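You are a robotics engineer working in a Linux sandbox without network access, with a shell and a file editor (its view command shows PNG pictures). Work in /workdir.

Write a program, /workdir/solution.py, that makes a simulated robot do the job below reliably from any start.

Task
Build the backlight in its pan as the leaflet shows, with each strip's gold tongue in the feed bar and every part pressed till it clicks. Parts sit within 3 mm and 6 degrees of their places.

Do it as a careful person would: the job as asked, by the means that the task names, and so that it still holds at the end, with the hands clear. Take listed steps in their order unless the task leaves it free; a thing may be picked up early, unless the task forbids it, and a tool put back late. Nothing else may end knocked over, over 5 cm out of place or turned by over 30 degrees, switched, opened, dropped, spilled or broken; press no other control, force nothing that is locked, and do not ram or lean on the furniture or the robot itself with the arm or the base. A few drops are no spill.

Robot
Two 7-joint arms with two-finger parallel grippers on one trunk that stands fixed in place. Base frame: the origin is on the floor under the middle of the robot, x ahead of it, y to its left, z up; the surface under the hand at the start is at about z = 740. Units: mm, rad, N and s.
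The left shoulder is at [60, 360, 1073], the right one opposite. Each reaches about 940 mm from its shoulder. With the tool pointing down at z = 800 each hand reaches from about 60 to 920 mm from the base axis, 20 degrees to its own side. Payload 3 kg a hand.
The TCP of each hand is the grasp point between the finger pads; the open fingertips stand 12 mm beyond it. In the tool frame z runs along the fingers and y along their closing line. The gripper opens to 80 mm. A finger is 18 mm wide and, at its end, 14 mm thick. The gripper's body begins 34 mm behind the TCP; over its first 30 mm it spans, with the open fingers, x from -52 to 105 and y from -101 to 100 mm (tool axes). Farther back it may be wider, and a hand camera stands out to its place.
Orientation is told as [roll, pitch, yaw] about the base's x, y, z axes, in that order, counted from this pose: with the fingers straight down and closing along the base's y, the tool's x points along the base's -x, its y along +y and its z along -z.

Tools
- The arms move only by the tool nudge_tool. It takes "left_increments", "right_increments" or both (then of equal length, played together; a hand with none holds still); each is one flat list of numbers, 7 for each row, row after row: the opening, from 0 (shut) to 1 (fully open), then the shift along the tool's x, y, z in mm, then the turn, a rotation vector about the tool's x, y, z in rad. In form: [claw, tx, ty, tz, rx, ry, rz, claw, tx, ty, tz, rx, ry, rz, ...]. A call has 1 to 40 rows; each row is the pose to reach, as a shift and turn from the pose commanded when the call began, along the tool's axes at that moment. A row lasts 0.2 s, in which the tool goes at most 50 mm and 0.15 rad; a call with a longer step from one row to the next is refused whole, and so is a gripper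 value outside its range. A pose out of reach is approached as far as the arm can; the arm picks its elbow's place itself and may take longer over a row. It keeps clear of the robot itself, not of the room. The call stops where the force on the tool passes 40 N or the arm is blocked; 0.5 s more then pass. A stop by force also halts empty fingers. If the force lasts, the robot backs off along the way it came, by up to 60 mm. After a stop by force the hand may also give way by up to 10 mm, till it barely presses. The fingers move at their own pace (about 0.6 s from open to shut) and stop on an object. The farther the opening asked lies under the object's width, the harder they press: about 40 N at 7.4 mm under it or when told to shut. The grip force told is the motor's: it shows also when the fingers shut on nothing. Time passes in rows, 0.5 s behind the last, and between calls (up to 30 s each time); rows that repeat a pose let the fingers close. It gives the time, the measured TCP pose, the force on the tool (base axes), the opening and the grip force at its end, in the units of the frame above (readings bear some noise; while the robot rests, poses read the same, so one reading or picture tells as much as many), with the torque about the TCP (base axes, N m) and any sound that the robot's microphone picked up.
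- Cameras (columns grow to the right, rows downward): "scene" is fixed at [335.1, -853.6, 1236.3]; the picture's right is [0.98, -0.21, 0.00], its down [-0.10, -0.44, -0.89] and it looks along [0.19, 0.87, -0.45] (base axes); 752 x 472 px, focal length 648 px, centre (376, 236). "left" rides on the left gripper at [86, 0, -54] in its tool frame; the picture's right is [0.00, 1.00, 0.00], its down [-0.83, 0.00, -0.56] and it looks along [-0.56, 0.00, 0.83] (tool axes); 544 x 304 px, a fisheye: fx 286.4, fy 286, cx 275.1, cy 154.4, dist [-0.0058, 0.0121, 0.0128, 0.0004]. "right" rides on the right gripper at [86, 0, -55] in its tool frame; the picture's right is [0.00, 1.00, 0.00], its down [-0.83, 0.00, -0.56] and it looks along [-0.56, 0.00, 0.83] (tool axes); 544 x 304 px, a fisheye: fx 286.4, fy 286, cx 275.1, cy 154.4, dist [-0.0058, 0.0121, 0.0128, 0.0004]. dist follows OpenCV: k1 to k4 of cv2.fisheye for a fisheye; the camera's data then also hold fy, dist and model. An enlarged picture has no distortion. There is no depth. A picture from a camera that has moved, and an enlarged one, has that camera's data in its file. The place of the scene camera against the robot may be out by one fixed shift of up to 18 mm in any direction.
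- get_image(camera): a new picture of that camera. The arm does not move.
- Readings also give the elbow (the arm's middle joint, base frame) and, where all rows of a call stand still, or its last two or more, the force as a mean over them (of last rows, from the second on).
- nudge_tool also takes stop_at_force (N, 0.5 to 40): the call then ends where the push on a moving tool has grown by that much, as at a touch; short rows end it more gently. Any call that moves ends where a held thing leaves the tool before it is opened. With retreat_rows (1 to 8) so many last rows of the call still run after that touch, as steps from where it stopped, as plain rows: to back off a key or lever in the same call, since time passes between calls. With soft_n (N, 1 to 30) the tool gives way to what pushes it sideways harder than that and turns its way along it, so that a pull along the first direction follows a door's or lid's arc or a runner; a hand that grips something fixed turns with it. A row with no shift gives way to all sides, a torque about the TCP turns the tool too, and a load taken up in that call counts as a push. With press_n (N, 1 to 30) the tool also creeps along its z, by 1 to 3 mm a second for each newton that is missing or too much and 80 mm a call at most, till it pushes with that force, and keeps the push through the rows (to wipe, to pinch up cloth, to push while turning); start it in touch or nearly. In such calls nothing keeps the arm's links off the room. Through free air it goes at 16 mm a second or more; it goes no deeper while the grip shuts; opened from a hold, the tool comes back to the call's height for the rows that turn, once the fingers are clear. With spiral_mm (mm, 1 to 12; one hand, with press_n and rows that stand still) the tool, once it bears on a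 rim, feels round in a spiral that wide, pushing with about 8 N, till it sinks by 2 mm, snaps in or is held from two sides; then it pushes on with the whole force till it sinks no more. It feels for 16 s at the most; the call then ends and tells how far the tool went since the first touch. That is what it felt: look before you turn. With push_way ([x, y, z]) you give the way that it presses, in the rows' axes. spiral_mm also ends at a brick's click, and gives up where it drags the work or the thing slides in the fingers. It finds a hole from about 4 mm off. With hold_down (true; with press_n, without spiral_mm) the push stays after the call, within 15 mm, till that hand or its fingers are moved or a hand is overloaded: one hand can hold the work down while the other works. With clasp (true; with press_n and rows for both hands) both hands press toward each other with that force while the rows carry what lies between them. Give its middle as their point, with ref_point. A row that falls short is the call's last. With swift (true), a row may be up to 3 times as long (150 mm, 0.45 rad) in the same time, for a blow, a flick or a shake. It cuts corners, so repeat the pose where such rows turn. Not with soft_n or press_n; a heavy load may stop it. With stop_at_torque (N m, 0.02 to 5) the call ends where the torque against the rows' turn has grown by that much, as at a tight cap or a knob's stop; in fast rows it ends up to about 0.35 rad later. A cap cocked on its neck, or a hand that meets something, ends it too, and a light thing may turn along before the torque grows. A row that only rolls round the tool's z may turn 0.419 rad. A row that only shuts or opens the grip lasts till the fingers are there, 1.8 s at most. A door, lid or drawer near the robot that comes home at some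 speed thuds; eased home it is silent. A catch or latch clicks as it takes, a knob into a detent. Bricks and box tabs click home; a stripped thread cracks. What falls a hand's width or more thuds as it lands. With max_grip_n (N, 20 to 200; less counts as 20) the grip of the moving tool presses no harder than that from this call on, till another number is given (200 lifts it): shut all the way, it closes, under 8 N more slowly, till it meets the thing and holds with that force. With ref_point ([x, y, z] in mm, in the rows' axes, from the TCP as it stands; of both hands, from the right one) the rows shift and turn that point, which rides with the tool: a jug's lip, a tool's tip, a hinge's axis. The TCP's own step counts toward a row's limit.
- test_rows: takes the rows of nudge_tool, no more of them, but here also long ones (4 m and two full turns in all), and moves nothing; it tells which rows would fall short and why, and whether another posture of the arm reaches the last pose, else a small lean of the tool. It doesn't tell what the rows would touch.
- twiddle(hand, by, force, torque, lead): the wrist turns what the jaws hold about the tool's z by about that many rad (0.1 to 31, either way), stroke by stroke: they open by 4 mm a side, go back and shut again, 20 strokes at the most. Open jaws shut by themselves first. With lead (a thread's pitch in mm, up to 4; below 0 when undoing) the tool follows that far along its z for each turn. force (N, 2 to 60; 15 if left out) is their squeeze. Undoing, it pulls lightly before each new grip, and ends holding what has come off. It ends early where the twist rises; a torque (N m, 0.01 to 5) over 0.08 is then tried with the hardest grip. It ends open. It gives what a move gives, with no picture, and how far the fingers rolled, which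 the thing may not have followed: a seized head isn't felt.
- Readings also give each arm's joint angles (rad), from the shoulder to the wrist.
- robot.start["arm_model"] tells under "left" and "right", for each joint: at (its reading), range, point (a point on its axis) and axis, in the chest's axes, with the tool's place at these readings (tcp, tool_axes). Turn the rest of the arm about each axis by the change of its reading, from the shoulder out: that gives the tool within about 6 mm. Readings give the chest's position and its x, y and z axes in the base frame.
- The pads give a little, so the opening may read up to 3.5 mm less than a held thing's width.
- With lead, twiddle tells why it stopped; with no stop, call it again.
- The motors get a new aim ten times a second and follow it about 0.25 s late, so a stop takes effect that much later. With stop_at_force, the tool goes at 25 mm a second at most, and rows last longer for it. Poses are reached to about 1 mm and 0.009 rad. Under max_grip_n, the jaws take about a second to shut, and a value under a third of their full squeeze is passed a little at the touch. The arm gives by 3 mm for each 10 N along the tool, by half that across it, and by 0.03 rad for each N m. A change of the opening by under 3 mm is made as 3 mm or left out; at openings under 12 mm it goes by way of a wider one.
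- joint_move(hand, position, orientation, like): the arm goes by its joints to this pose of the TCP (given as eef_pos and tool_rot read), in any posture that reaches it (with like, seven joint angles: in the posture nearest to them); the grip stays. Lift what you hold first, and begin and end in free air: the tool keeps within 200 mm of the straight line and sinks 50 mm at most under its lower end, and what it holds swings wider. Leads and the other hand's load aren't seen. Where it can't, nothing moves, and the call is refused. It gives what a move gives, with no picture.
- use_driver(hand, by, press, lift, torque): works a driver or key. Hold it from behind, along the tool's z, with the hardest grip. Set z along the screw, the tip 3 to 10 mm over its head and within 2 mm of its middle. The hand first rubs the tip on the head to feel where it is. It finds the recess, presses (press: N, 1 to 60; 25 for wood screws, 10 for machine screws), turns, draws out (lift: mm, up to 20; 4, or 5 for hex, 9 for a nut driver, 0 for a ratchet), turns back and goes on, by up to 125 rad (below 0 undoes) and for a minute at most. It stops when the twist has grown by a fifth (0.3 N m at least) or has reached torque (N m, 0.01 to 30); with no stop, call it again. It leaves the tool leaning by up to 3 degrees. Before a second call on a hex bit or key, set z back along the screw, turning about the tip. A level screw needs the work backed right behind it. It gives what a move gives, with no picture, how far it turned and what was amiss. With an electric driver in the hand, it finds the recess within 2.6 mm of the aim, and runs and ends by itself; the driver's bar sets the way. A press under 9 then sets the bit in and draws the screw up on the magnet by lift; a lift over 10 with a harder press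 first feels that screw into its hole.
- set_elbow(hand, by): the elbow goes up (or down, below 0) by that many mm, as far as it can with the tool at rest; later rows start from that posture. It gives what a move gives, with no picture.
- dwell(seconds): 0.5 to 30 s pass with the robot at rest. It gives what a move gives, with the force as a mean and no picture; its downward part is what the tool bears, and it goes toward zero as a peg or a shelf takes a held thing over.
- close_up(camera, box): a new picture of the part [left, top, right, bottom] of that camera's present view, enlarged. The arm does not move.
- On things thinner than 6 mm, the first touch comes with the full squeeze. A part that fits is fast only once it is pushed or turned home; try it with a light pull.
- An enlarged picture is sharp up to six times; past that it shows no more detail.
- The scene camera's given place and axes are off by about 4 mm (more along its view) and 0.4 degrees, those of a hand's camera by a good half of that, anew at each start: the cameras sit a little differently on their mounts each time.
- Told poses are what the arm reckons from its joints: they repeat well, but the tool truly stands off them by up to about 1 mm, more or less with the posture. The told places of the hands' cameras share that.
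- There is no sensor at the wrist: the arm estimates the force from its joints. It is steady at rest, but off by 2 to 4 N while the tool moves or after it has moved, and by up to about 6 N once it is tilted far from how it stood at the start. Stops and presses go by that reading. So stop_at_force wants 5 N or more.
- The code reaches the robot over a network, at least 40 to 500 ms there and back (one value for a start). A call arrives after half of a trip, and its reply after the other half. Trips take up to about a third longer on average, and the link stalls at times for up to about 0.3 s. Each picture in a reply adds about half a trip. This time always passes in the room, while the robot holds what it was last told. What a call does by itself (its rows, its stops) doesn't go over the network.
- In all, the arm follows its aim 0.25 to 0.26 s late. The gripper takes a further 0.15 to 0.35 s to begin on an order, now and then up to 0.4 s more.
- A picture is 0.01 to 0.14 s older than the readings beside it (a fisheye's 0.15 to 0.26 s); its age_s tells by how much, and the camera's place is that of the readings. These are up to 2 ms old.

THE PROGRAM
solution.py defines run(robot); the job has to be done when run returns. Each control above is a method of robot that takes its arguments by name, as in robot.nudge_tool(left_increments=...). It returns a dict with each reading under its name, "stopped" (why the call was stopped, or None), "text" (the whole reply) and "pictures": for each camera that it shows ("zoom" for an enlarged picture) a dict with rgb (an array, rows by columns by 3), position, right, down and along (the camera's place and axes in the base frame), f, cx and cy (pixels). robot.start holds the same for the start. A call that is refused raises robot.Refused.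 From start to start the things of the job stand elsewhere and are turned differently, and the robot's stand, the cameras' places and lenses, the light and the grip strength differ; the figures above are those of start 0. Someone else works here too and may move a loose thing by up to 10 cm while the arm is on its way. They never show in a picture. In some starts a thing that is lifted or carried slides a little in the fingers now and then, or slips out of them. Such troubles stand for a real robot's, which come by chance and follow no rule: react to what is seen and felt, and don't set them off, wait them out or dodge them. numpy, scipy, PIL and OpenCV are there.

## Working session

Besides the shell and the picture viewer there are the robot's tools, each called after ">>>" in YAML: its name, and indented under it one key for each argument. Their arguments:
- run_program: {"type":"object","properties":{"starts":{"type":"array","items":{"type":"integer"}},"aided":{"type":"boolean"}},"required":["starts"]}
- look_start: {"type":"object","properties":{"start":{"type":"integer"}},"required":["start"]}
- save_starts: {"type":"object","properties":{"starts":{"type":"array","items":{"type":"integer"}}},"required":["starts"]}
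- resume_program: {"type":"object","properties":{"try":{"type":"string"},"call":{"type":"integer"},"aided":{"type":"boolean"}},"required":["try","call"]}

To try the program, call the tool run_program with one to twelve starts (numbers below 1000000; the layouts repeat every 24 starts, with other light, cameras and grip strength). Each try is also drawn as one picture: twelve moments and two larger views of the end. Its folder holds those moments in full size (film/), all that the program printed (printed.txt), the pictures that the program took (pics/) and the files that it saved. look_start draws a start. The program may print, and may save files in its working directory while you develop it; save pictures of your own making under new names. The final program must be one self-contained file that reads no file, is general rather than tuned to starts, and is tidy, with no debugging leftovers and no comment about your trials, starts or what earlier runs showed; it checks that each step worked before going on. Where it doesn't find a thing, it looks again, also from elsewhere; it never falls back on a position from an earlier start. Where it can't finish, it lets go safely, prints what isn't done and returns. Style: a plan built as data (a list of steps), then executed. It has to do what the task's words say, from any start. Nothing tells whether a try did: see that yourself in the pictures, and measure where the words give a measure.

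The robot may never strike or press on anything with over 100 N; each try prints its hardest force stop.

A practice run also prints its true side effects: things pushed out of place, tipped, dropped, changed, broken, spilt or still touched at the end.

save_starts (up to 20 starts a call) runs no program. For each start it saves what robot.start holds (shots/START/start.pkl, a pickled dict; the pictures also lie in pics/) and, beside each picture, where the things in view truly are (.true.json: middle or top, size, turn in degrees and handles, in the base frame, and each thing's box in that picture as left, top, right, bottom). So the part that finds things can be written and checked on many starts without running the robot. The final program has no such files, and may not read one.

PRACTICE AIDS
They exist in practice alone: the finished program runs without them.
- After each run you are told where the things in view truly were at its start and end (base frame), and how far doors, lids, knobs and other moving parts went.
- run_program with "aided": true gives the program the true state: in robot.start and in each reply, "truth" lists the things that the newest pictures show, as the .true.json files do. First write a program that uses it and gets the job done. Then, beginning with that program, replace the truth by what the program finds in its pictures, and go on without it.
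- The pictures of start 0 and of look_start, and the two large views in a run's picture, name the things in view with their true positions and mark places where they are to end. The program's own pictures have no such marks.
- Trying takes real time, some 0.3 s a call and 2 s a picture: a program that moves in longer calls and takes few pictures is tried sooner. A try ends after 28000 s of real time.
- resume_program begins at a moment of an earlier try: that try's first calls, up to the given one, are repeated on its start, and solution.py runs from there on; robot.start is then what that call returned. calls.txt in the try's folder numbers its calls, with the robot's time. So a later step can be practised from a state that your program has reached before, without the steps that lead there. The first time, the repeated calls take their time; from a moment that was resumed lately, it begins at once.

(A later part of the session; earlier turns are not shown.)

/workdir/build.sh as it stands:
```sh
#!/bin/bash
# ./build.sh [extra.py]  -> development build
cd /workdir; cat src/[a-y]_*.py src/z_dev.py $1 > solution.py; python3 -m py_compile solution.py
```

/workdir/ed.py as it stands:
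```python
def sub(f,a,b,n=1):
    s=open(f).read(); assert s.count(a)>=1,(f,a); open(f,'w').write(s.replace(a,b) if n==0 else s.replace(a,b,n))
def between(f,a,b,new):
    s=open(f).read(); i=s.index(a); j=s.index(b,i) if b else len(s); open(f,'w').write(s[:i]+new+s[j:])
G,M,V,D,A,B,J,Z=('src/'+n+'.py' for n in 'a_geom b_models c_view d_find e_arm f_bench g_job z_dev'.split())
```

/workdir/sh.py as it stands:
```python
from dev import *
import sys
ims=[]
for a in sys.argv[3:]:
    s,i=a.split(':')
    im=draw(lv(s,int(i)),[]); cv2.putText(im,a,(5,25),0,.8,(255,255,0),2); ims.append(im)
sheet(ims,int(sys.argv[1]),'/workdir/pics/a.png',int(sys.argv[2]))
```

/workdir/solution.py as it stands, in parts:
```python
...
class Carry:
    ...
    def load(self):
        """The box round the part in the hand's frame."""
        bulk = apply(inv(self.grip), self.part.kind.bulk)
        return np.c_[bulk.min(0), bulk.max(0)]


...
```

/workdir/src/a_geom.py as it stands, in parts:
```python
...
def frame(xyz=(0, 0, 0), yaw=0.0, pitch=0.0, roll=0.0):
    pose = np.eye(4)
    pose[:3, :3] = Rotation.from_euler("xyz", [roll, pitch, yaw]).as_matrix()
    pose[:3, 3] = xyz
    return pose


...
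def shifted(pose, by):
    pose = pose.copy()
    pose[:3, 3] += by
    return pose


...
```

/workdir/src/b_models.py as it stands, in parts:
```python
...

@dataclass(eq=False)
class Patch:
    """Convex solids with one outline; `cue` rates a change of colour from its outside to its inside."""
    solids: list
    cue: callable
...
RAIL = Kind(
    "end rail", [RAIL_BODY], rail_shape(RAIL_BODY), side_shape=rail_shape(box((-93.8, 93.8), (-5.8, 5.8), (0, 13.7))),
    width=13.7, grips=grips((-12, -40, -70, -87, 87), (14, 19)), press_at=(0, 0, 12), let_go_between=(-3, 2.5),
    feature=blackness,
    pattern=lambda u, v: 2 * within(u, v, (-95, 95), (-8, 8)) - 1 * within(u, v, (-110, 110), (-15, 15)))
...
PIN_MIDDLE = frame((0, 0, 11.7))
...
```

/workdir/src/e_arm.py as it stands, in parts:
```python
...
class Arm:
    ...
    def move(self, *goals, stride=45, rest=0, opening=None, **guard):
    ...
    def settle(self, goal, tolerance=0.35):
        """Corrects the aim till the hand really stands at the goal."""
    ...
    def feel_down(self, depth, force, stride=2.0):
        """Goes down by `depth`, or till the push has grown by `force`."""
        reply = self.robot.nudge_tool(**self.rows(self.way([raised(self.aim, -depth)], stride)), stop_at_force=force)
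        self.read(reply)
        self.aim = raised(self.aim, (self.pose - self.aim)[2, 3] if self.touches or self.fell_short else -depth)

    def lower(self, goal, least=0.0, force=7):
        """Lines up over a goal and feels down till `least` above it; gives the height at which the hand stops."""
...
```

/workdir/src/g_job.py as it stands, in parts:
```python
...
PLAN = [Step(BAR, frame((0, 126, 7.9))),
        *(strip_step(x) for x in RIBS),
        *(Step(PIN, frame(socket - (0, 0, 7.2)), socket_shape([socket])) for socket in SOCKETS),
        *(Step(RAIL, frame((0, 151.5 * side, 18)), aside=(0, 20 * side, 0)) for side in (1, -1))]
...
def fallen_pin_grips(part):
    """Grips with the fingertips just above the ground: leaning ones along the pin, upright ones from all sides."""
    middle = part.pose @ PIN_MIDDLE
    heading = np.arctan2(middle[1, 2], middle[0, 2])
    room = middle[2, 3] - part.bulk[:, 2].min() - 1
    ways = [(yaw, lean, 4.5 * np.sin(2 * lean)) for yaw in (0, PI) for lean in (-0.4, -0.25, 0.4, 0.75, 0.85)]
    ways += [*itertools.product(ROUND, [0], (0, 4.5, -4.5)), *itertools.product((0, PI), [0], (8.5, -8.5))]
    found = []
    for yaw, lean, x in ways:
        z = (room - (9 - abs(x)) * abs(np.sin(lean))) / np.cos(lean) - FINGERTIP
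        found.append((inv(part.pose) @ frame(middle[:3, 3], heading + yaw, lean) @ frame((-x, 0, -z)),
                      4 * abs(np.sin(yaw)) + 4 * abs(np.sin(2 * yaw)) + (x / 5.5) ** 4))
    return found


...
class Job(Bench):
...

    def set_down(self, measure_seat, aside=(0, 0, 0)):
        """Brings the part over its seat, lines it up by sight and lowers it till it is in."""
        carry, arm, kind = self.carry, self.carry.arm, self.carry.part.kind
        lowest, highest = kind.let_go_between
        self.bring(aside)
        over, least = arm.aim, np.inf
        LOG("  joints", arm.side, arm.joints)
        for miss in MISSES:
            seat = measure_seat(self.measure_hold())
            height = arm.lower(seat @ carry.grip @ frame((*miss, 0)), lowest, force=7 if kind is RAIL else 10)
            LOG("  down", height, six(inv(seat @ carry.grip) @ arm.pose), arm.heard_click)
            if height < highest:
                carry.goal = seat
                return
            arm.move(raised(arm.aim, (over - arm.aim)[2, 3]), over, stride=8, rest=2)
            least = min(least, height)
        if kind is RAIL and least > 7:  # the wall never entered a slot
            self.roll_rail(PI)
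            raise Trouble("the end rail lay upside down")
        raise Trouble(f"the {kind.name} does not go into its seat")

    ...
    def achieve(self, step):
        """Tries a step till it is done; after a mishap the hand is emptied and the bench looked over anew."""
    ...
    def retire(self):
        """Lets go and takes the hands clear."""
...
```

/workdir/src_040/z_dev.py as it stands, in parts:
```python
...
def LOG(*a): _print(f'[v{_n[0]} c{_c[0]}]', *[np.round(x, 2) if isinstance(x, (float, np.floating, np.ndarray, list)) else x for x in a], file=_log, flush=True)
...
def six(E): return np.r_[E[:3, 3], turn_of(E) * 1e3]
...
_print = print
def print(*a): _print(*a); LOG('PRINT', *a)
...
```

```bash
cd /workdir && cat > st8.py <<'E'
import glob,re,sys,numpy as np,collections,pickle
num=lambda s:[float(x) for x in re.findall(r'-?\d+\.?\d*(?:e-?\d+)?',s)]
R=[]
for f in sorted(glob.glob('runs/0[2-9]*_*/log.txt')):
    run=f.split('/')[1]; rail=False; cur=None; k=0; opt=None; hold=pan=None
    for l in open(f):
        w=l.split()
        if len(w)<3: continue
        if l.rstrip().endswith('of the pan') and 'PRINT' not in l: rail='rail' in l; k=0; side=-1 if '-152' in l else 1
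        if not rail or ']' not in l: continue
        n=num(l.split(']',1)[1])
        if w[2]=='option': opt=(w[4],n[1],n[2],n[-2],n[-1])
        if w[2]=='hold': hold=n; v=int(w[0][2:])
        if w[2]=='pan': pan=n
        if w[2]=='down': cur=dict(run=run,k=k,h=n[0],x=n[1],y=n[2],p=n[5],opt=opt,hold=hold,pan=pan,side=side,press=None,v=v,c=w[1]); R.append(cur); k+=1
        if w[2]=='press' and cur and cur['press'] is None: cur['press']=n[1]
pickle.dump(R,open('st8.pkl','wb'))
by=collections.defaultdict(list)
for r in R: by[r['run'][:3]].append(r)
for k,v in by.items():
    ok=[r for r in v if r['h']<2.5 and (r['press'] is None or r['press']<2)]
    bad=[r for r in v if r not in ok and r['k']==0]
    print(k,len([r for r in v if r['k']==0]),'okx',np.round(np.percentile([r['x'] for r in ok],[0,50,100]),1) if ok else '','okh',np.round(np.percentile([r['h'] for r in ok],[0,50,100]),1) if ok else '','bad',' '.join('%.1f(%.0f%s)'%(r['x'],r['h'],'' if r['press'] is None else 'P') for r in bad))
E
python st8.py; for r in 030 032 034 036 037 038 039 040 041 042 043 044 045; do f=$(ls -d runs/${r}_* | head -1); echo $r $(ls $f | tr '\n' ' ' | cut -c1-60); done; ls runs | tail -3
```

```text
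020 28 okx [-0.1  0.4  1.1] okh [-0.2  0.5  2.2] bad 0.2(4) 0.5(4) 1.0(3) 0.3(3) 1.1(2P) -0.1(6) -0.1(7) 1.3(1P)
022 14 okx [-1.6  0.3  2.3] okh [-0.4  1.3  2.5] bad -0.8(5) 0.2(4) 0.1(4) 0.1(5)
028 4 okx [-0.6  0.4  1.1] okh [1.  1.1 1.2] bad -0.4(6) 0.1(8) 0.2(3) 0.5(5)
031 25 okx [-0.2  0.4  1. ] okh [-0.5  0.5  2.3] bad -0.5(8) 0.2(7) -0.8(6) 0.2(4) 0.2(3) 0.2(7)
034 23 okx [-0.4  0.3  1.6] okh [-0.6  0.4  1.6] bad -0.6(6) -0.3(6) -0.4(7) 0.1(4) -0.8(7) -0.6(6)
035 1 okx [0.5 0.5 0.5] okh [1.2 1.2 1.2] bad 
036 2 okx [0.3 0.3 0.4] okh [0.9 1.  1. ] bad 
037 2 okx [0.2 0.2 0.2] okh [1. 1. 1.] bad 0.3(8)
038 15 okx [-0.6  0.2  0.9] okh [-0.1  0.9  1.5] bad 1.5(3) 1.5(7) 0.1(8) -0.6(10) 0.7(2P) 1.8(6) 0.4(10)
039 30 okx [-1.5 -0.1  0.7] okh [0.  0.8 2.2] bad 0.1(9) 0.4(6) -0.2(8) 0.3(6) -0.0(8) 0.4(6) 0.2(9) -0.1(6) 0.6(5) -0.5(10) 0.4(5) 0.1(4) 1.0(4) 0.3(3)
041 13 okx [-2.2 -0.   0.5] okh [0.1 0.6 2.1] bad 0.6(4) 0.3(4) -0.2(7) -0.3(4)
045 30 okx [-1.1  0.1  0.7] okh [-0.4  0.7  1.8] bad 0.5(7) 0.5(2P) 0.2(5) 0.1(2P) 0.7(3) 0.5(5) 0.3(1P) 0.4(2P) 0.3(4) 0.4(2P)
030 calls.txt film film.png log.txt pics printed.txt solution.py
032 calls.txt film film.png log.txt pics printed.txt solution.py
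034 calls.txt film film.png log.txt pics printed.txt solution.py
036 calls.txt film film.png log.txt pics printed.txt solution.py
037 calls.txt film film.png log.txt pics printed.txt solution.py
038 calls.txt film film.png log.txt pics printed.txt solution.py
039 calls.txt film film.png log.txt pics printed.txt solution.py
040 calls.txt film film.png pics printed.txt solution.py
041 calls.txt film film.png log.txt pics printed.txt solution.py
042 calls.txt film film.png log.txt pics printed.txt solution.py
043 calls.txt film film.png log.txt pics printed.txt solution.py
044 calls.txt film film.png log.txt pics printed.txt solution.py
045 calls.txt film film.png log.txt pics printed.txt solution.py
045_start309
045_start310
045_start311
```

```bash
cd /workdir && for r in 012 016 020 022 031 033 034 038 039 040 041 045; do f=$(ls -d runs/${r}_* | head -1); echo "$r $(grep -E '^RAIL_BODY' $f/solution.py | cut -c1-70) | $(grep -E 'Step\(RAIL' $f/solution.py | cut -c10-90) | $(grep -E 'width=13.7' $f/solution.py | cut -c16-70)"; done; cat runs/040_*/printed.txt runs/033_*/printed.txt | grep rail; python - <<'E'
import pickle
R=pickle.load(open('st8.pkl','rb'))
for r in R:
    if r['run'][:3] in('045','034','031') and r['k']==0:
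        bad=r['h']>2.5 or (r['press'] or 0)>2
        print(r['run'][:3],r['run'][9:],'v%d'%r['v'],r['side'],r['opt'][0][0],'g%.0f,%.0f yaw%.1f l%.1f'%r['opt'][1:],'x%.1f p%.0f h%.1f'%(r['x'],r['p'],r['h']),'hx%.1f hp%.0f px%.1f'%(r['hold'][0],r['hold'][4],r['pan'][0]),'BAD' if bad else '')
E
```

```text
012 RAIL_BODY = box((-94.5, 94.5), (-6.85, 6.85), (0, 12)) | (Step(RAIL, frame((0, y, 18))) for y in (151.5, -151.5))] |  grips=[frame(yaw=yaw) @ frame((x, 0, 15)) for x in (-2
016 RAIL_BODY = box((-94.5, 94.5), (-6.85, 6.85), (0, 12)) | (Step(RAIL, frame((0, y, 18))) for y in (151.5, -151.5))] |  grips=grips((-20, -45, -70), (14, 19)), press_at=(0, 0
020 RAIL_BODY = box((-94.5, 94.5), (-6.85, 6.85), (0, 12)) | (Step(RAIL, frame((0, 151.5 * side, 18)), aside=(0, 20 * side, 0)) for side in (1 |  grips=grips((-12, -40, -70), (14, 19)), press_at=(0, 0
022 RAIL_BODY = box((-94.5, 94.5), (-6.85, 6.85), (0, 12)) | (Step(RAIL, frame((0, 151.5 * side, 18)), aside=(0, 20 * side, 0)) for side in (1 |  grips=grips((-12, -40, -70), (14, 19)), press_at=(0, 0
031 RAIL_BODY = box((-94.5, 94.5), (-6.85, 6.85), (0, 12)) | (Step(RAIL, frame((0, 151.5 * side, 18)), aside=(0, 20 * side, 0)) for side in (1 |  grips=grips((-12, -40, -70), (14, 19)), press_at=(0, 0
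033 RAIL_BODY = box((-94.5, 94.5), (-6.85, 6.85), (0, 12)) | (Step(RAIL, frame((0, 151.5 * side, 18)), aside=(0, 20 * side, 0)) for side in (1 |  grips=grips((-12, -40, -70), (14, 19)), press_at=(0, 0
034 RAIL_BODY = box((-94.5, 94.5), (-6.85, 6.85), (0, 12)) | (Step(RAIL, frame((0, 151.5 * side, 18)), aside=(0, 20 * side, 0)) for side in (1 |  grips=grips((-12, -40, -70), (14, 19)), press_at=(0, 0
038 RAIL_BODY = box((-94.1, 94.1), (-6.85, 6.85), (0, 12)) | (Step(RAIL, frame((0, 151.5 * side, 18)), aside=(0, 20 * side, 0)) for side in (1 |  grips=grips((-12, -40, -70, -86, 86), (14, 19)), press
039 RAIL_BODY = box((-94.1, 94.1), (-6.85, 6.85), (0, 12)) | (Step(RAIL, frame((0, 151.5 * side, 18)), aside=(0, 44 * side, 0)) for side in (1 |  grips=grips((-12, -40, -70, -87, 87), (14, 19)), press
040 RAIL_BODY = box((-94.1, 94.1), (-6.85, 6.85), (0, 12)) | (Step(RAIL, frame((0, 151.5 * side, 18)), aside=(0, 44 * side, 0)) for side in (1 |  grips=grips((-12, -40, -70, -87, 87), (14, 19)), press
041 RAIL_BODY = box((-94.1, 94.1), (-6.85, 6.85), (0, 12)) | (Step(RAIL, frame((0, 151.5 * side, 18)), aside=(0, 44 * side, 0)) for side in (1 |  grips=grips((-12, -40, -70, -87, 87), (14, 19)), press
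045 RAIL_BODY = box((-93.8, 93.8), (-6.85, 6.85), (0, 12)) | (Step(RAIL, frame((0, 151.5 * side, 18)), aside=(0, 20 * side, 0)) for side in (1 |  grips=grips((-12, -40, -70, -87, 87), (14, 19)), press
end rail at (0, -152) of the pan: the end rail does not lie in its seat
end rail at (0, 152) of the pan: the end rail does not go into its seat
end rail at (0, 152) of the pan: the end rail does not lie in its seat
Not done: light strip at (-24, -2) of the pan; light strip at (-72, -2) of the pan; support pin at (48, 75) of the pan; support pin at (48, -85) of the pan; support pin at (0, -5) of the pan; support pin at (-48, 75) of the pan; support pin at (-48, -85) of the pan; end rail at (0, 152) of the pan; end rail at (0, -152) of the pan
end rail at (0, 152) of the pan: the right arm was stopped in row 10 (right hand): the force on the tool changed by as much as was asked; the commanded pose now lies on the row's line, as far along as the tool got
end rail at (0, -152) of the pan: the end rail does not lie in its seat
031 240 v59 1 r g-12,14 yaw0.0 l-0.0 x-0.1 p-5 h0.1 hx-0.2 hp-5 px1.4 
031 240 v61 -1 r g70,14 yaw0.0 l-0.0 x0.4 p-7 h-0.5 hx-0.2 hp4 px-1.9 
031 241 v59 1 r g-12,14 yaw0.0 l-0.0 x0.8 p-5 h1.1 hx0.2 hp-7 px0.5 
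031 241 v61 -1 r g-40,14 yaw-0.0 l-0.0 x0.1 p-3 h0.4 hx-0.5 hp11 px0.3 
031 242 v130 1 r g-12,14 yaw-0.0 l-0.0 x0.3 p2 h0.8 hx0.1 hp-3 px0.3 
031 242 v132 -1 r g-12,14 yaw-0.0 l-0.0 x0.8 p0 h1.0 hx-0.0 hp-6 px0.4 
031 243 v53 1 r g-12,14 yaw-0.0 l-0.0 x0.2 p-3 h0.9 hx-0.1 hp-8 px-0.4 
031 243 v55 -1 r g-40,14 yaw-0.0 l-0.0 x-0.0 p7 h0.9 hx-0.3 hp2 px0.0 
031 244 v51 1 r g-12,14 yaw0.0 l-0.0 x0.5 p-4 h0.4 hx0.2 hp7 px1.9 
031 244 v53 -1 r g70,14 yaw-0.0 l-0.0 x-0.5 p-2 h7.9 hx-0.4 hp7 px-0.4 BAD
031 244 v66 -1 r g-12,14 yaw-0.0 l-0.0 x0.0 p6 h-0.0 hx0.1 hp8 px0.6 
031 245 v51 1 r g12,14 yaw0.0 l-0.0 x0.7 p4 h0.6 hx-0.5 hp6 px0.6 
031 245 v53 -1 r g70,14 yaw-0.0 l-0.0 x0.2 p-1 h7.3 hx0.2 hp6 px-0.3 BAD
031 246 v53 1 r g-12,14 yaw0.0 l-0.0 x-0.1 p-5 h1.0 hx-0.2 hp8 px0.8 
031 246 v55 -1 r g-12,14 yaw0.0 l-0.0 x-0.8 p1 h5.7 hx0.6 hp7 px0.0 BAD
031 247 v51 1 r g-12,14 yaw-0.0 l-0.0 x-0.0 p9 h2.3 hx0.4 hp38 px-1.2 
031 247 v53 -1 r g70,14 yaw-0.0 l-0.0 x0.9 p-4 h-0.4 hx-0.4 hp8 px0.3 
031 248 v53 1 r g-12,14 yaw-0.0 l-0.0 x0.2 p2 h4.5 hx-0.1 hp-4 px-0.6 BAD
031 248 v56 -1 r g-40,14 yaw-0.0 l-0.0 x0.4 p-3 h0.4 hx-0.2 hp6 px0.4 
031 249 v63 1 l g42,15 yaw0.0 l-0.3 x0.6 p-5 h0.2 hx0.4 hp73 px-0.3 
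031 249 v65 -1 r g40,14 yaw0.0 l-0.0 x0.9 p-5 h0.3 hx-0.1 hp4 px0.2 
031 250 v70 1 r g12,14 yaw0.0 l-0.0 x0.2 p8 h3.3 hx0.0 hp5 px0.2 BAD
031 250 v77 -1 r g-40,14 yaw-0.0 l-0.0 x0.4 p-0 h0.1 hx-0.4 hp5 px1.1 
031 251 v51 1 r g-12,14 yaw0.0 l-0.0 x-0.1 p-3 h0.6 hx0.3 hp8 px-0.1 
031 251 v53 -1 r g70,14 yaw-0.0 l-0.0 x0.2 p1 h7.2 hx-0.3 hp3 px-1.0 BAD
034 252 v89 1 r g-12,14 yaw-0.0 l-0.0 x0.1 p-2 h0.4 hx0.0 hp-8 px-1.4 
034 252 v91 -1 r g-40,14 yaw-0.0 l-0.0 x-0.6 p6 h6.4 hx0.4 hp-3 px0.6 BAD
034 253 v58 1 r g-12,14 yaw0.0 l-0.0 x0.3 p-3 h0.6 hx0.3 hp4 px0.3 
034 253 v60 -1 r g-40,14 yaw-0.0 l-0.0 x0.3 p-8 h0.2 hx-0.5 hp6 px0.7 
034 254 v53 1 r g-12,14 yaw-0.0 l-0.0 x-0.3 p9 h6.2 hx0.1 hp-0 px-0.3 BAD
034 254 v56 -1 r g-12,14 yaw-0.0 l-0.0 x0.3 p3 h-0.1 hx-0.1 hp-4 px0.5 
034 255 v51 1 r g-12,14 yaw-0.0 l-0.0 x0.3 p2 h0.2 hx-0.4 hp5 px-0.1 
034 255 v53 -1 r g-40,14 yaw-0.0 l-0.0 x-0.4 p9 h6.9 hx0.0 hp6 px0.5 BAD
034 256 v53 1 r g-12,14 yaw-0.0 l-0.0 x0.3 p2 h0.8 hx-0.6 hp-8 px-0.4 
034 256 v55 -1 r g-40,14 yaw-0.0 l-0.0 x0.4 p-5 h0.5 hx-0.1 hp1 px0.5 
034 258 v51 1 r g-12,14 yaw-0.0 l-0.0 x0.1 p-9 h4.5 hx-0.1 hp-1 px-0.9 BAD
034 258 v71 1 r g12,14 yaw-3.1 l-0.0 x-0.4 p-1 h0.8 hx-0.3 hp-1 px-0.3 
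034 258 v73 -1 r g-40,14 yaw0.0 l-0.0 x0.1 p-5 h0.1 hx-0.2 hp2 px-0.7 
034 259 v52 1 r g-70,14 yaw0.0 l-0.0 x0.9 p-9 h0.4 hx-0.1 hp-2 px0.1 
034 259 v54 -1 r g-40,14 yaw0.0 l-0.0 x0.0 p-5 h1.4 hx-0.1 hp9 px-0.4 
034 260 v51 1 r g-12,14 yaw-0.0 l-0.0 x0.3 p3 h0.7 hx0.1 hp3 px0.7 
034 260 v53 -1 r g-40,14 yaw-0.0 l-0.0 x0.2 p-7 h0.1 hx-0.3 hp4 px-0.4 
034 261 v52 1 r g-12,14 yaw-0.0 l-0.0 x0.1 p4 h0.8 hx-0.7 hp5 px-0.9 
034 261 v54 -1 r g70,14 yaw-0.0 l-0.0 x-0.8 p0 h6.9 hx0.4 hp2 px0.4 BAD
034 262 v51 1 r g-12,14 yaw-0.0 l-0.0 x-0.6 p11 h6.2 hx-0.3 hp4 px0.9 BAD
034 262 v55 -1 r g-40,14 yaw-0.0 l-0.0 x0.4 p-10 h1.1 hx-0.2 hp4 px-0.6 
034 263 v51 1 r g-12,14 yaw-0.0 l-0.0 x-0.1 p-1 h0.3 hx0.1 hp10 px-1.0 
034 263 v53 -1 r g-40,14 yaw-0.0 l-0.0 x0.2 p-4 h0.2 hx-0.3 hp7 px0.3 
045 300 v51 1 r g-12,14 yaw-0.0 l-0.0 x0.1 p-7 h0.5 hx0.4 hp8 px-0.3 
045 300 v53 -1 r g70,14 yaw-0.0 l-0.0 x0.1 p-6 h0.3 hx-0.4 hp12 px0.2 
045 302 v53 1 r g-40,14 yaw0.0 l-0.0 x-0.1 p4 h0.7 hx-0.3 hp8 px0.2 
045 302 v55 -1 r g-12,14 yaw0.0 l-0.0 x0.1 p-3 h-0.4 hx-0.2 hp-1 px-0.7 
045 303 v51 1 r g-12,14 yaw-0.0 l-0.0 x0.5 p-4 h7.2 hx0.1 hp-3 px-1.0 BAD
045 303 v55 -1 r g-40,14 yaw-0.0 l-0.0 x0.5 p-11 h2.0 hx-0.2 hp8 px0.3 BAD
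045 303 v67 -1 r g-12,14 yaw0.0 l-0.0 x0.1 p2 h0.5 hx0.3 hp-3 px-0.3 
045 304 v72 1 r g-12,14 yaw-0.0 l-0.0 x0.3 p4 h0.7 hx-0.1 hp-4 px0.0 
045 304 v74 -1 r g-40,14 yaw-0.0 l-0.0 x0.2 p-6 h5.2 hx-0.2 hp6 px-0.6 BAD
045 304 v87 -1 r g-12,14 yaw0.0 l-0.0 x0.3 p-5 h1.2 hx-0.1 hp-17 px0.1 
045 305 v52 1 r g-12,14 yaw-0.0 l-0.0 x0.6 p3 h1.8 hx-0.4 hp-10 px-0.4 
045 305 v54 -1 r g-40,14 yaw-0.0 l-0.0 x0.1 p-6 h1.8 hx-0.2 hp1 px0.2 BAD
045 305 v66 -1 r g-12,14 yaw0.0 l-0.0 x0.7 p-5 h1.3 hx-0.0 hp-2 px-0.4 
045 306 v51 1 r g-12,14 yaw-0.0 l-0.0 x0.1 p-8 h0.3 hx-0.0 hp5 px-1.3 
045 306 v53 -1 r g-40,14 yaw-0.0 l-0.0 x0.7 p-13 h2.6 hx-0.5 hp8 px0.1 BAD
045 306 v66 -1 r g-12,14 yaw0.0 l-0.0 x0.5 p-7 h4.5 hx0.2 hp29 px-0.0 BAD
045 307 v79 1 r g-70,14 yaw-0.0 l-0.0 x0.3 p-10 h1.1 hx-0.5 hp2 px-1.0 BAD
045 307 v91 1 l g-12,14 yaw-0.0 l-0.0 x0.3 p2 h1.2 hx-0.0 hp-3 px0.3 
045 307 v93 -1 r g-40,14 yaw-0.0 l-0.0 x-0.4 p-2 h0.9 hx-0.3 hp6 px-0.7 
045 308 v53 1 r g-12,14 yaw-0.0 l-0.0 x0.4 p-7 h2.3 hx-0.1 hp5 px-0.5 BAD
045 308 v65 1 l g12,14 yaw3.1 l-0.0 x-0.6 p0 h0.7 hx0.7 hp-7 px-0.7 
045 308 v67 -1 r g-40,14 yaw-0.0 l-0.0 x0.2 p-3 h-0.1 hx-0.3 hp10 px-0.2 
045 309 v51 1 r g-12,14 yaw-0.0 l-0.0 x-0.5 p-4 h0.3 hx-0.1 hp9 px-0.6 
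045 309 v53 -1 r g-40,14 yaw-0.0 l-0.0 x0.1 p-8 h1.3 hx0.0 hp14 px0.6 
045 310 v51 1 r g-12,14 yaw-0.0 l-0.0 x-0.0 p-0 h1.0 hx0.7 hp-5 px-0.1 
045 310 v53 -1 r g-40,14 yaw-0.0 l-0.0 x0.3 p-3 h4.3 hx-1.8 hp46 px-0.1 BAD
045 310 v74 -1 r g70,14 yaw-0.0 l-0.0 x0.4 p-3 h-0.1 hx0.2 hp5 px-0.8 
045 311 v51 1 r g-12,14 yaw0.0 l-0.0 x0.4 p-3 h0.3 hx0.2 hp-2 px0.4 
045 311 v53 -1 r g-40,14 yaw-0.0 l-0.0 x0.4 p-11 h2.2 hx-0.1 hp6 px0.5 BAD
045 311 v66 -1 r g12,14 yaw3.1 l-0.0 x-0.2 p2 h1.0 hx0.6 hp-6 px-0.1 
```

```bash
cd /workdir && awk '/support pin at \(-48, -85\) of the pan$/{f=1} f' runs/045_start301/log.txt | grep -vE "parked|EVENT nudge_tool None" | cut -c1-190 | head -24; grep -E "  pin |survey" runs/045_start301/log.txt | head -8 | cut -c1-260
```

```text
[v47 c286] support pin at (-48, -85) of the pan
[v47 c286]   spots [-160.    200.     14.59] [-160.   -265.      3.09] [-130.   -280.      5.61] [-160.   -265.      1.76] [-160.     20.      2.01] [-160.     35.      3.55] [-145.    215. 
[v47 c286]   option 30.55 right [-6.7  13.95] [-219.92 -225.7     1.2     0.06   -0.  ] [-163.18 -261.82   13.2    -0.79    0.  ]
[v48 c289]   pre [ 0.47 -0.31 -0.57  0.    0.   -0.  ] 0.99
[v48 c293]   at [ 0.52  0.23  0.31 -2.   -3.    0.67]
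[v48 c294] EVENT nudge_tool thud None
[v48 c294]   joints right [ 0.    0.4   0.06  2.64 -0.23  0.11  0.23]
[v48 c294]   gripped 0.0 [ 0.09  0.13  0.1   0.   -0.    0.  ]
[v48 c295] PRINT support pin at (-48, -85) of the pan: the fingers did not get hold of the support pin
[v58 c317]   pan [ 0.34 -0.17  0.    0.    0.    0.46] 0.83
[v58 c317] survey rail(2,-242,0) rail(2,-288,0)  pin(93,138,-18)
[v58 c317] support pin at (-48, -85) of the pan
[v60 c321]   pin [ 87.88 145.39  25.92] [-0.69 -0.51  0.51] 0.31
[v62 c326]   pin [ -60.01 -190.15    9.06] [-0.02 -1.   -0.01] 0.36
[v64 c330]   pin [-159.01   76.68    5.11] [-0.98  0.02  0.18] 0.36
[v66 c335]   pin [-91.34 110.64  29.14] [ 0.07 -1.   -0.03] 0.55
[v68 c339]   pin [-175.22  187.17    7.98] [0.71 0.03 0.7 ] 0.36
[v70 c343]   pin [-157.89  187.17    2.67] [-0.96  0.01  0.29] 0.28
[v72 c347]   pin [ 96.27 331.49  14.4 ] [-0.95 -0.01  0.32] 0.33
[v74 c352]   pin [ -23.07 -318.67    2.59] [-0.67 -0.62  0.41] 0.28
[v76 c356] PRINT support pin at (-48, -85) of the pan: no support pin is to be seen
[v86 c377]   pan [ 0.12  0.03  0.    0.    0.   -0.51] 0.85
[v86 c377] survey rail(2,-242,0) rail(2,-288,0)  pin(-88,106,-7)
[v86 c377] support pin at (-48, -85) of the pan
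[v19 c42] survey rail(2,-242,0) rail(2,-288,0) trip(4,-194,12) trip(4,286,12) trip(4,240,12) trip(4,194,12)  bar(-166,130,12)  pin(-132,-286,0)  pin(-141,-60,0)  pin(-142,-250,0)  pin(-171,-3,0)  pin(-214,-229,-18)
[v31 c177]   pin [-142.89  -59.76   10.99] [0. 0. 1.] 1.0
[v33 c181]   pin [-171.95   -2.81   11.  ] [0. 0. 1.] 0.97
[v35 c185]   pin [-216.82 -225.62   -5.5 ] [-0.55  0.84  0.  ] 0.94
[v37 c189]   pin [-142.97 -249.72   11.63] [0. 0. 1.] 1.0
[v39 c193]   pin [-131.76 -285.6    11.55] [0. 0. 1.] 1.0
[v58 c317] survey rail(2,-242,0) rail(2,-288,0)  pin(93,138,-18)
[v60 c321]   pin [ 87.88 145.39  25.92] [-0.69 -0.51  0.51] 0.31
```

```bash
cd /workdir && export OMP_NUM_THREADS=1 OPENBLAS_NUM_THREADS=1 && python sh.py 3 500 045_301:33 045_301:34 045_301:47 && grep -B1 -A8 "support pin at (-48, -85) of the pan$" runs/045_start301/log.txt | head -5 | cut -c1-400
```

```text
[v47 c285]   press 24 -0.3 [1.15 1.03] 1 [0.3 0.  1.8]
[v47 c286] support pin at (-48, -85) of the pan
[v47 c286]   spots [-160.    200.     14.59] [-160.   -265.      3.09] [-130.   -280.      5.61] [-160.   -265.      1.76] [-160.     20.      2.01] [-160.     35.      3.55] [-145.    215.      6.57] [-160.    275.      4.85]
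[v47 c286]   option 30.55 right [-6.7  13.95] [-219.92 -225.7     1.2     0.06   -0.  ] [-163.18 -261.82   13.2    -0.79    0.  ]
[v48 c289]   pre [ 0.47 -0.31 -0.57  0.    0.   -0.  ] 0.99
```

View /workdir/pics/a.png

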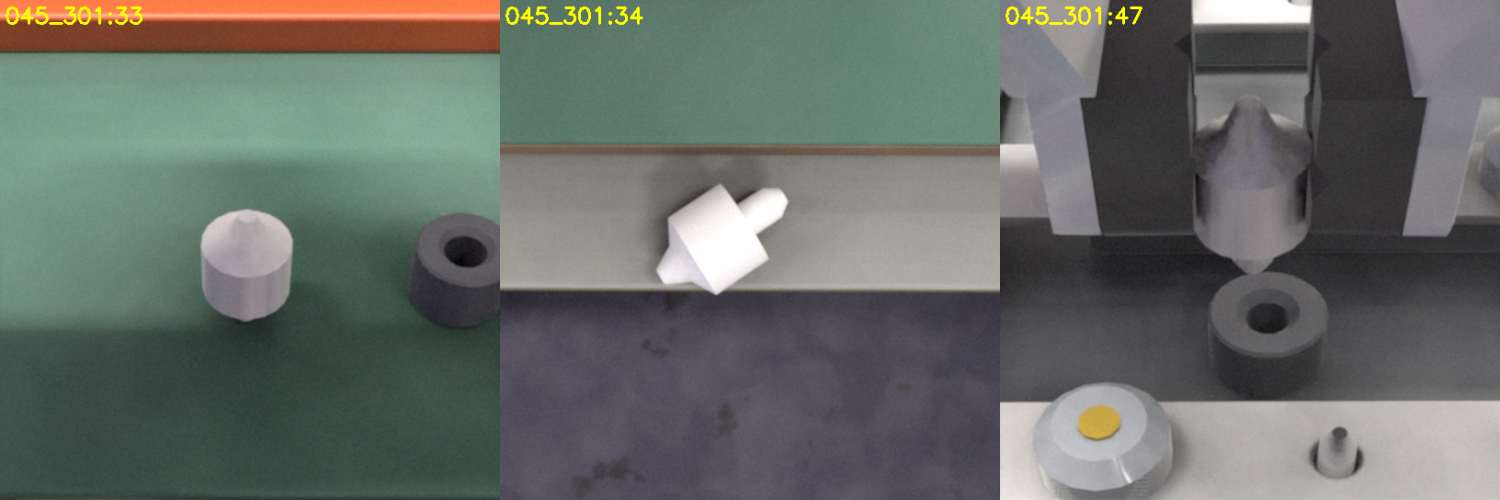

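```bash
cd /workdir && cat mkres.py; cat src/z_dev.py; cat x_post.py | head -40
```

```text
"""mkres.py run view experiment.py : builds solution.py for resume_program; the experiment defines main(job)."""
from dev import *
import sys,os
run,i=sys.argv[1],int(sys.argv[2]); D={}
for k in range(1,i+1):
    d=pickle.load(open(f'{rd(run)}/v{k:03d}.pkl','rb')); D[d['side']]=(d['mount'].tolist(),d['gain'].tolist()); pan=d['pan']
s=pickle.load(open('shots/0/start.pkl','rb'))
model={h:{'point':[list(map(float,s['arm_model'][h]['point'][0]))]} for h in D}
open('x_res.py','w').write(f'''
def _run(robot):
    robot.start = dict(robot.start, arm_model={model}, pictures={{h: robot.get_image(camera=h)['pictures'][h] for h in ('left', 'right')}})
    robot.start.update({{k: v for k, v in robot.dwell(seconds=0.5).items() if k != 'pictures'}})
    job = Job(robot, PLAN); job.pan = np.array({pan.tolist()}); job.uncalibrated = []
    for arm in job.arms:
        arm.mount, arm.gain = map(np.array, {D}[arm.side]); arm.opening = min(arm.width, 80)
        arm.parked_joints = np.array([-0.1, -0.8, -0.2, 2.8, -0.2, 1.1, -0.2]) * ((1,) * 7 if arm.sign < 0 else (-1, 1, -1, 1, -1, 1, -1))
    job.active = min(job.arms, key=lambda a: a.pose[2, 3] - norm((a.pose - a.parking)[:3, 3]))
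    main(job)
'''+open(sys.argv[3]).read())
os.system('./build.sh x_res.py')

# ---- development only
import pickle, time
np.set_printoptions(precision=2, suppress=True, linewidth=200)
_log = open('log.txt', 'w')
def LOG(*a): _print(f'[v{_n[0]} c{_c[0]}]', *[np.round(x, 2) if isinstance(x, (float, np.floating, np.ndarray, list)) else x for x in a], file=_log, flush=True)
def DEBUG(*a): pass
def six(E): return np.r_[E[:3, 3], turn_of(E) * 1e3]
_look = Arm.look; _n = [0]
def look(self, *a, **k):
    v = _look(self, *a, **k); _n[0] += 1
    pickle.dump(dict(png=cv2.imencode('.png', np.rint(v.rgb / self.gain).astype(np.uint8))[1], f=v.f, cx=v.centre[0] + .5, cy=v.centre[1] + .5, hand=v.hand_pose, mount=self.mount, opening=v.opening, gain=self.gain, side=self.side, pan=B[0].pan), open(f'v{_n[0]:03d}.pkl', 'wb'))
    return v
Arm.look = look
B = []
_init = Bench.__init__
def init(self, *a): _init(self, *a); B.append(self)
Bench.__init__ = init
_print = print
def print(*a): _print(*a); LOG('PRINT', *a)
_c = [0]; _last = [None]
class Counting:
    def __init__(s, r): s._r = r; s.start = r.start; s.Refused = r.Refused
    def __getattr__(s, k):
        def call(**kw):
            _c[0] += 1
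            r = getattr(s._r, k)(**kw)
            _last[0] = r
            if r.get('heard') and k != 'nudge_tool': LOG('HEARD in', k, r['heard'])
            if r.get('heard') and r['heard'] != 'snap' or r.get('stopped') and 'stop_at_force' not in kw: LOG('EVENT', k, r.get('heard'), r.get('stopped'))
            if k == 'test_rows' and 'every row' not in r['text']: LOG('   ', r['text'][:200])
            return r
        return call
_run = run
def run(robot):
    t = time.time(); _run(Counting(robot)); _print('seated', len(B[0].seated), 'real', round(time.time() - t), 'cpu', round(time.process_time()))
_install = Job.install
def install(self, step): LOG(str(step)); _install(self, step)
Job.install = install

def _run(robot):
    job = Job(robot, PLAN); job.locate_pan(); job.use(None)
    for via in (0, 1):
      for taker in job.arms:
        for turn, x in ((PI, -48), (PI, 48), (PI / 2, -85), (PI / 2, 60)):
            pose = MEETING @ frame(roll=-taker.sign * turn / 2) @ frame((x, 0, 5))
            try:
                taker.move(*[frame((650, 320 * taker.sign, 980))] * via, pose @ frame((0, 0, 150)), pose, rest=2, opening=30)
                j = taker.joints; e = norm((taker.pose - pose)[:3, 3])
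                put = job.pan @ frame((x, 38, 70)); job.travel(taker, put)
                LOG(via, taker.side[0], round(turn, 1), x, j, e, taker.joints, norm((taker.pose - put)[:3, 3]))
            except Trouble as e: LOG(via, taker.side, e)
            job.use(None)
```

```bash
cd /workdir && cat > p6.py <<'E'
from ed import *
sub(M,'93.3','93.6',0); sub(M,'93.8','94.1',0)
sub(J,'''        found.append((inv(part.pose) @ frame(middle[:3, 3], heading + yaw, lean) @ frame((-x, 0, -z)),
                      4 * abs(np.sin(yaw)) + 4 * abs(np.sin(2 * yaw)) + (x / 5.5) ** 4))
''','''        end_off_pad = max(abs(x) + PIN_MIDDLE[2, 3] * abs(np.cos(yaw)) - 7, 0) * (abs(np.sin(yaw)) > 0.6)
        found.append((inv(part.pose) @ frame(middle[:3, 3], heading + yaw, lean) @ frame((-x, 0, -z)),
                      4 * abs(np.sin(yaw)) + 4 * abs(np.sin(2 * yaw)) + (x / 5.5) ** 4 + end_off_pad ** 2))
''')
sub(J,'''    def set_down(self, measure_seat, aside=(0, 0, 0)):
''','''    def thread_in(self, seat):
        """Dips one end of the held rail into the pan, slides it to the side wall there, levels it and lowers it."""
        arm, grip = self.carry.arm, self.carry.grip
        end = np.sign(grip[0, 3])
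        start, *way = (seat @ frame((end * x, 0, z), pitch=end * dip) @ grip for x, z, dip in THREADING)
        arm.settle(start)
        arm.move(*(arm.aim @ inv(start) @ pose for pose in way), stride=1.5, stop_at_force=25)
        LOG("  threaded", six(inv(seat @ grip) @ arm.pose), _last[0][arm.side + '_ft_force'])
        arm.feel_down(THREADING[-1][1] - RAIL.let_go_between[0], 7)
        return (arm.pose - seat @ grip)[2, 3]

    def set_down(self, measure_seat, aside=(0, 0, 0)):
''')
sub(J,'''            height = arm.lower(seat @ carry.grip @ frame((*miss, 0)), lowest, force=7 if kind is RAIL else 10)
''','''            aim = seat @ carry.grip @ frame((*miss, 0))
            height = self.thread_in(aim @ inv(carry.grip)) if kind is RAIL else arm.lower(aim, lowest, force=10)
''')
sub(J,'''

@dataclass(eq=False)
class Carry:''','''
# A rail's way into its close seat: shift toward the end that is nearer to the hand, height, and dip of that end.
THREADING = ((-1.5, 15, 0.04), (-1.5, 8, 0.04), (1.8, 8, 0.04), (1.8, 4.2, 0), (0, 4.2, 0))


@dataclass(eq=False)
class Carry:''')
E
python p6.py; cat > x_rails.py <<'E'

def _run(robot):
    job = Job(robot, PLAN)
    k = int(abs(robot.start['left_eef_pos'][0]) * 10) % 3
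    _t = Job.thread_in
    for step, e in zip(PLAN[-2:], ((0, 1.2), (-1.2, 0), (1.2, -1.2))[k]):
        Job.thread_in = lambda s, seat: _t(s, shifted(seat, (e, 0, 0)))
        _print('error', e); job.achieve(step)
    job.retire()
E
./build.sh x_rails.py
```

```text
(no output)
```

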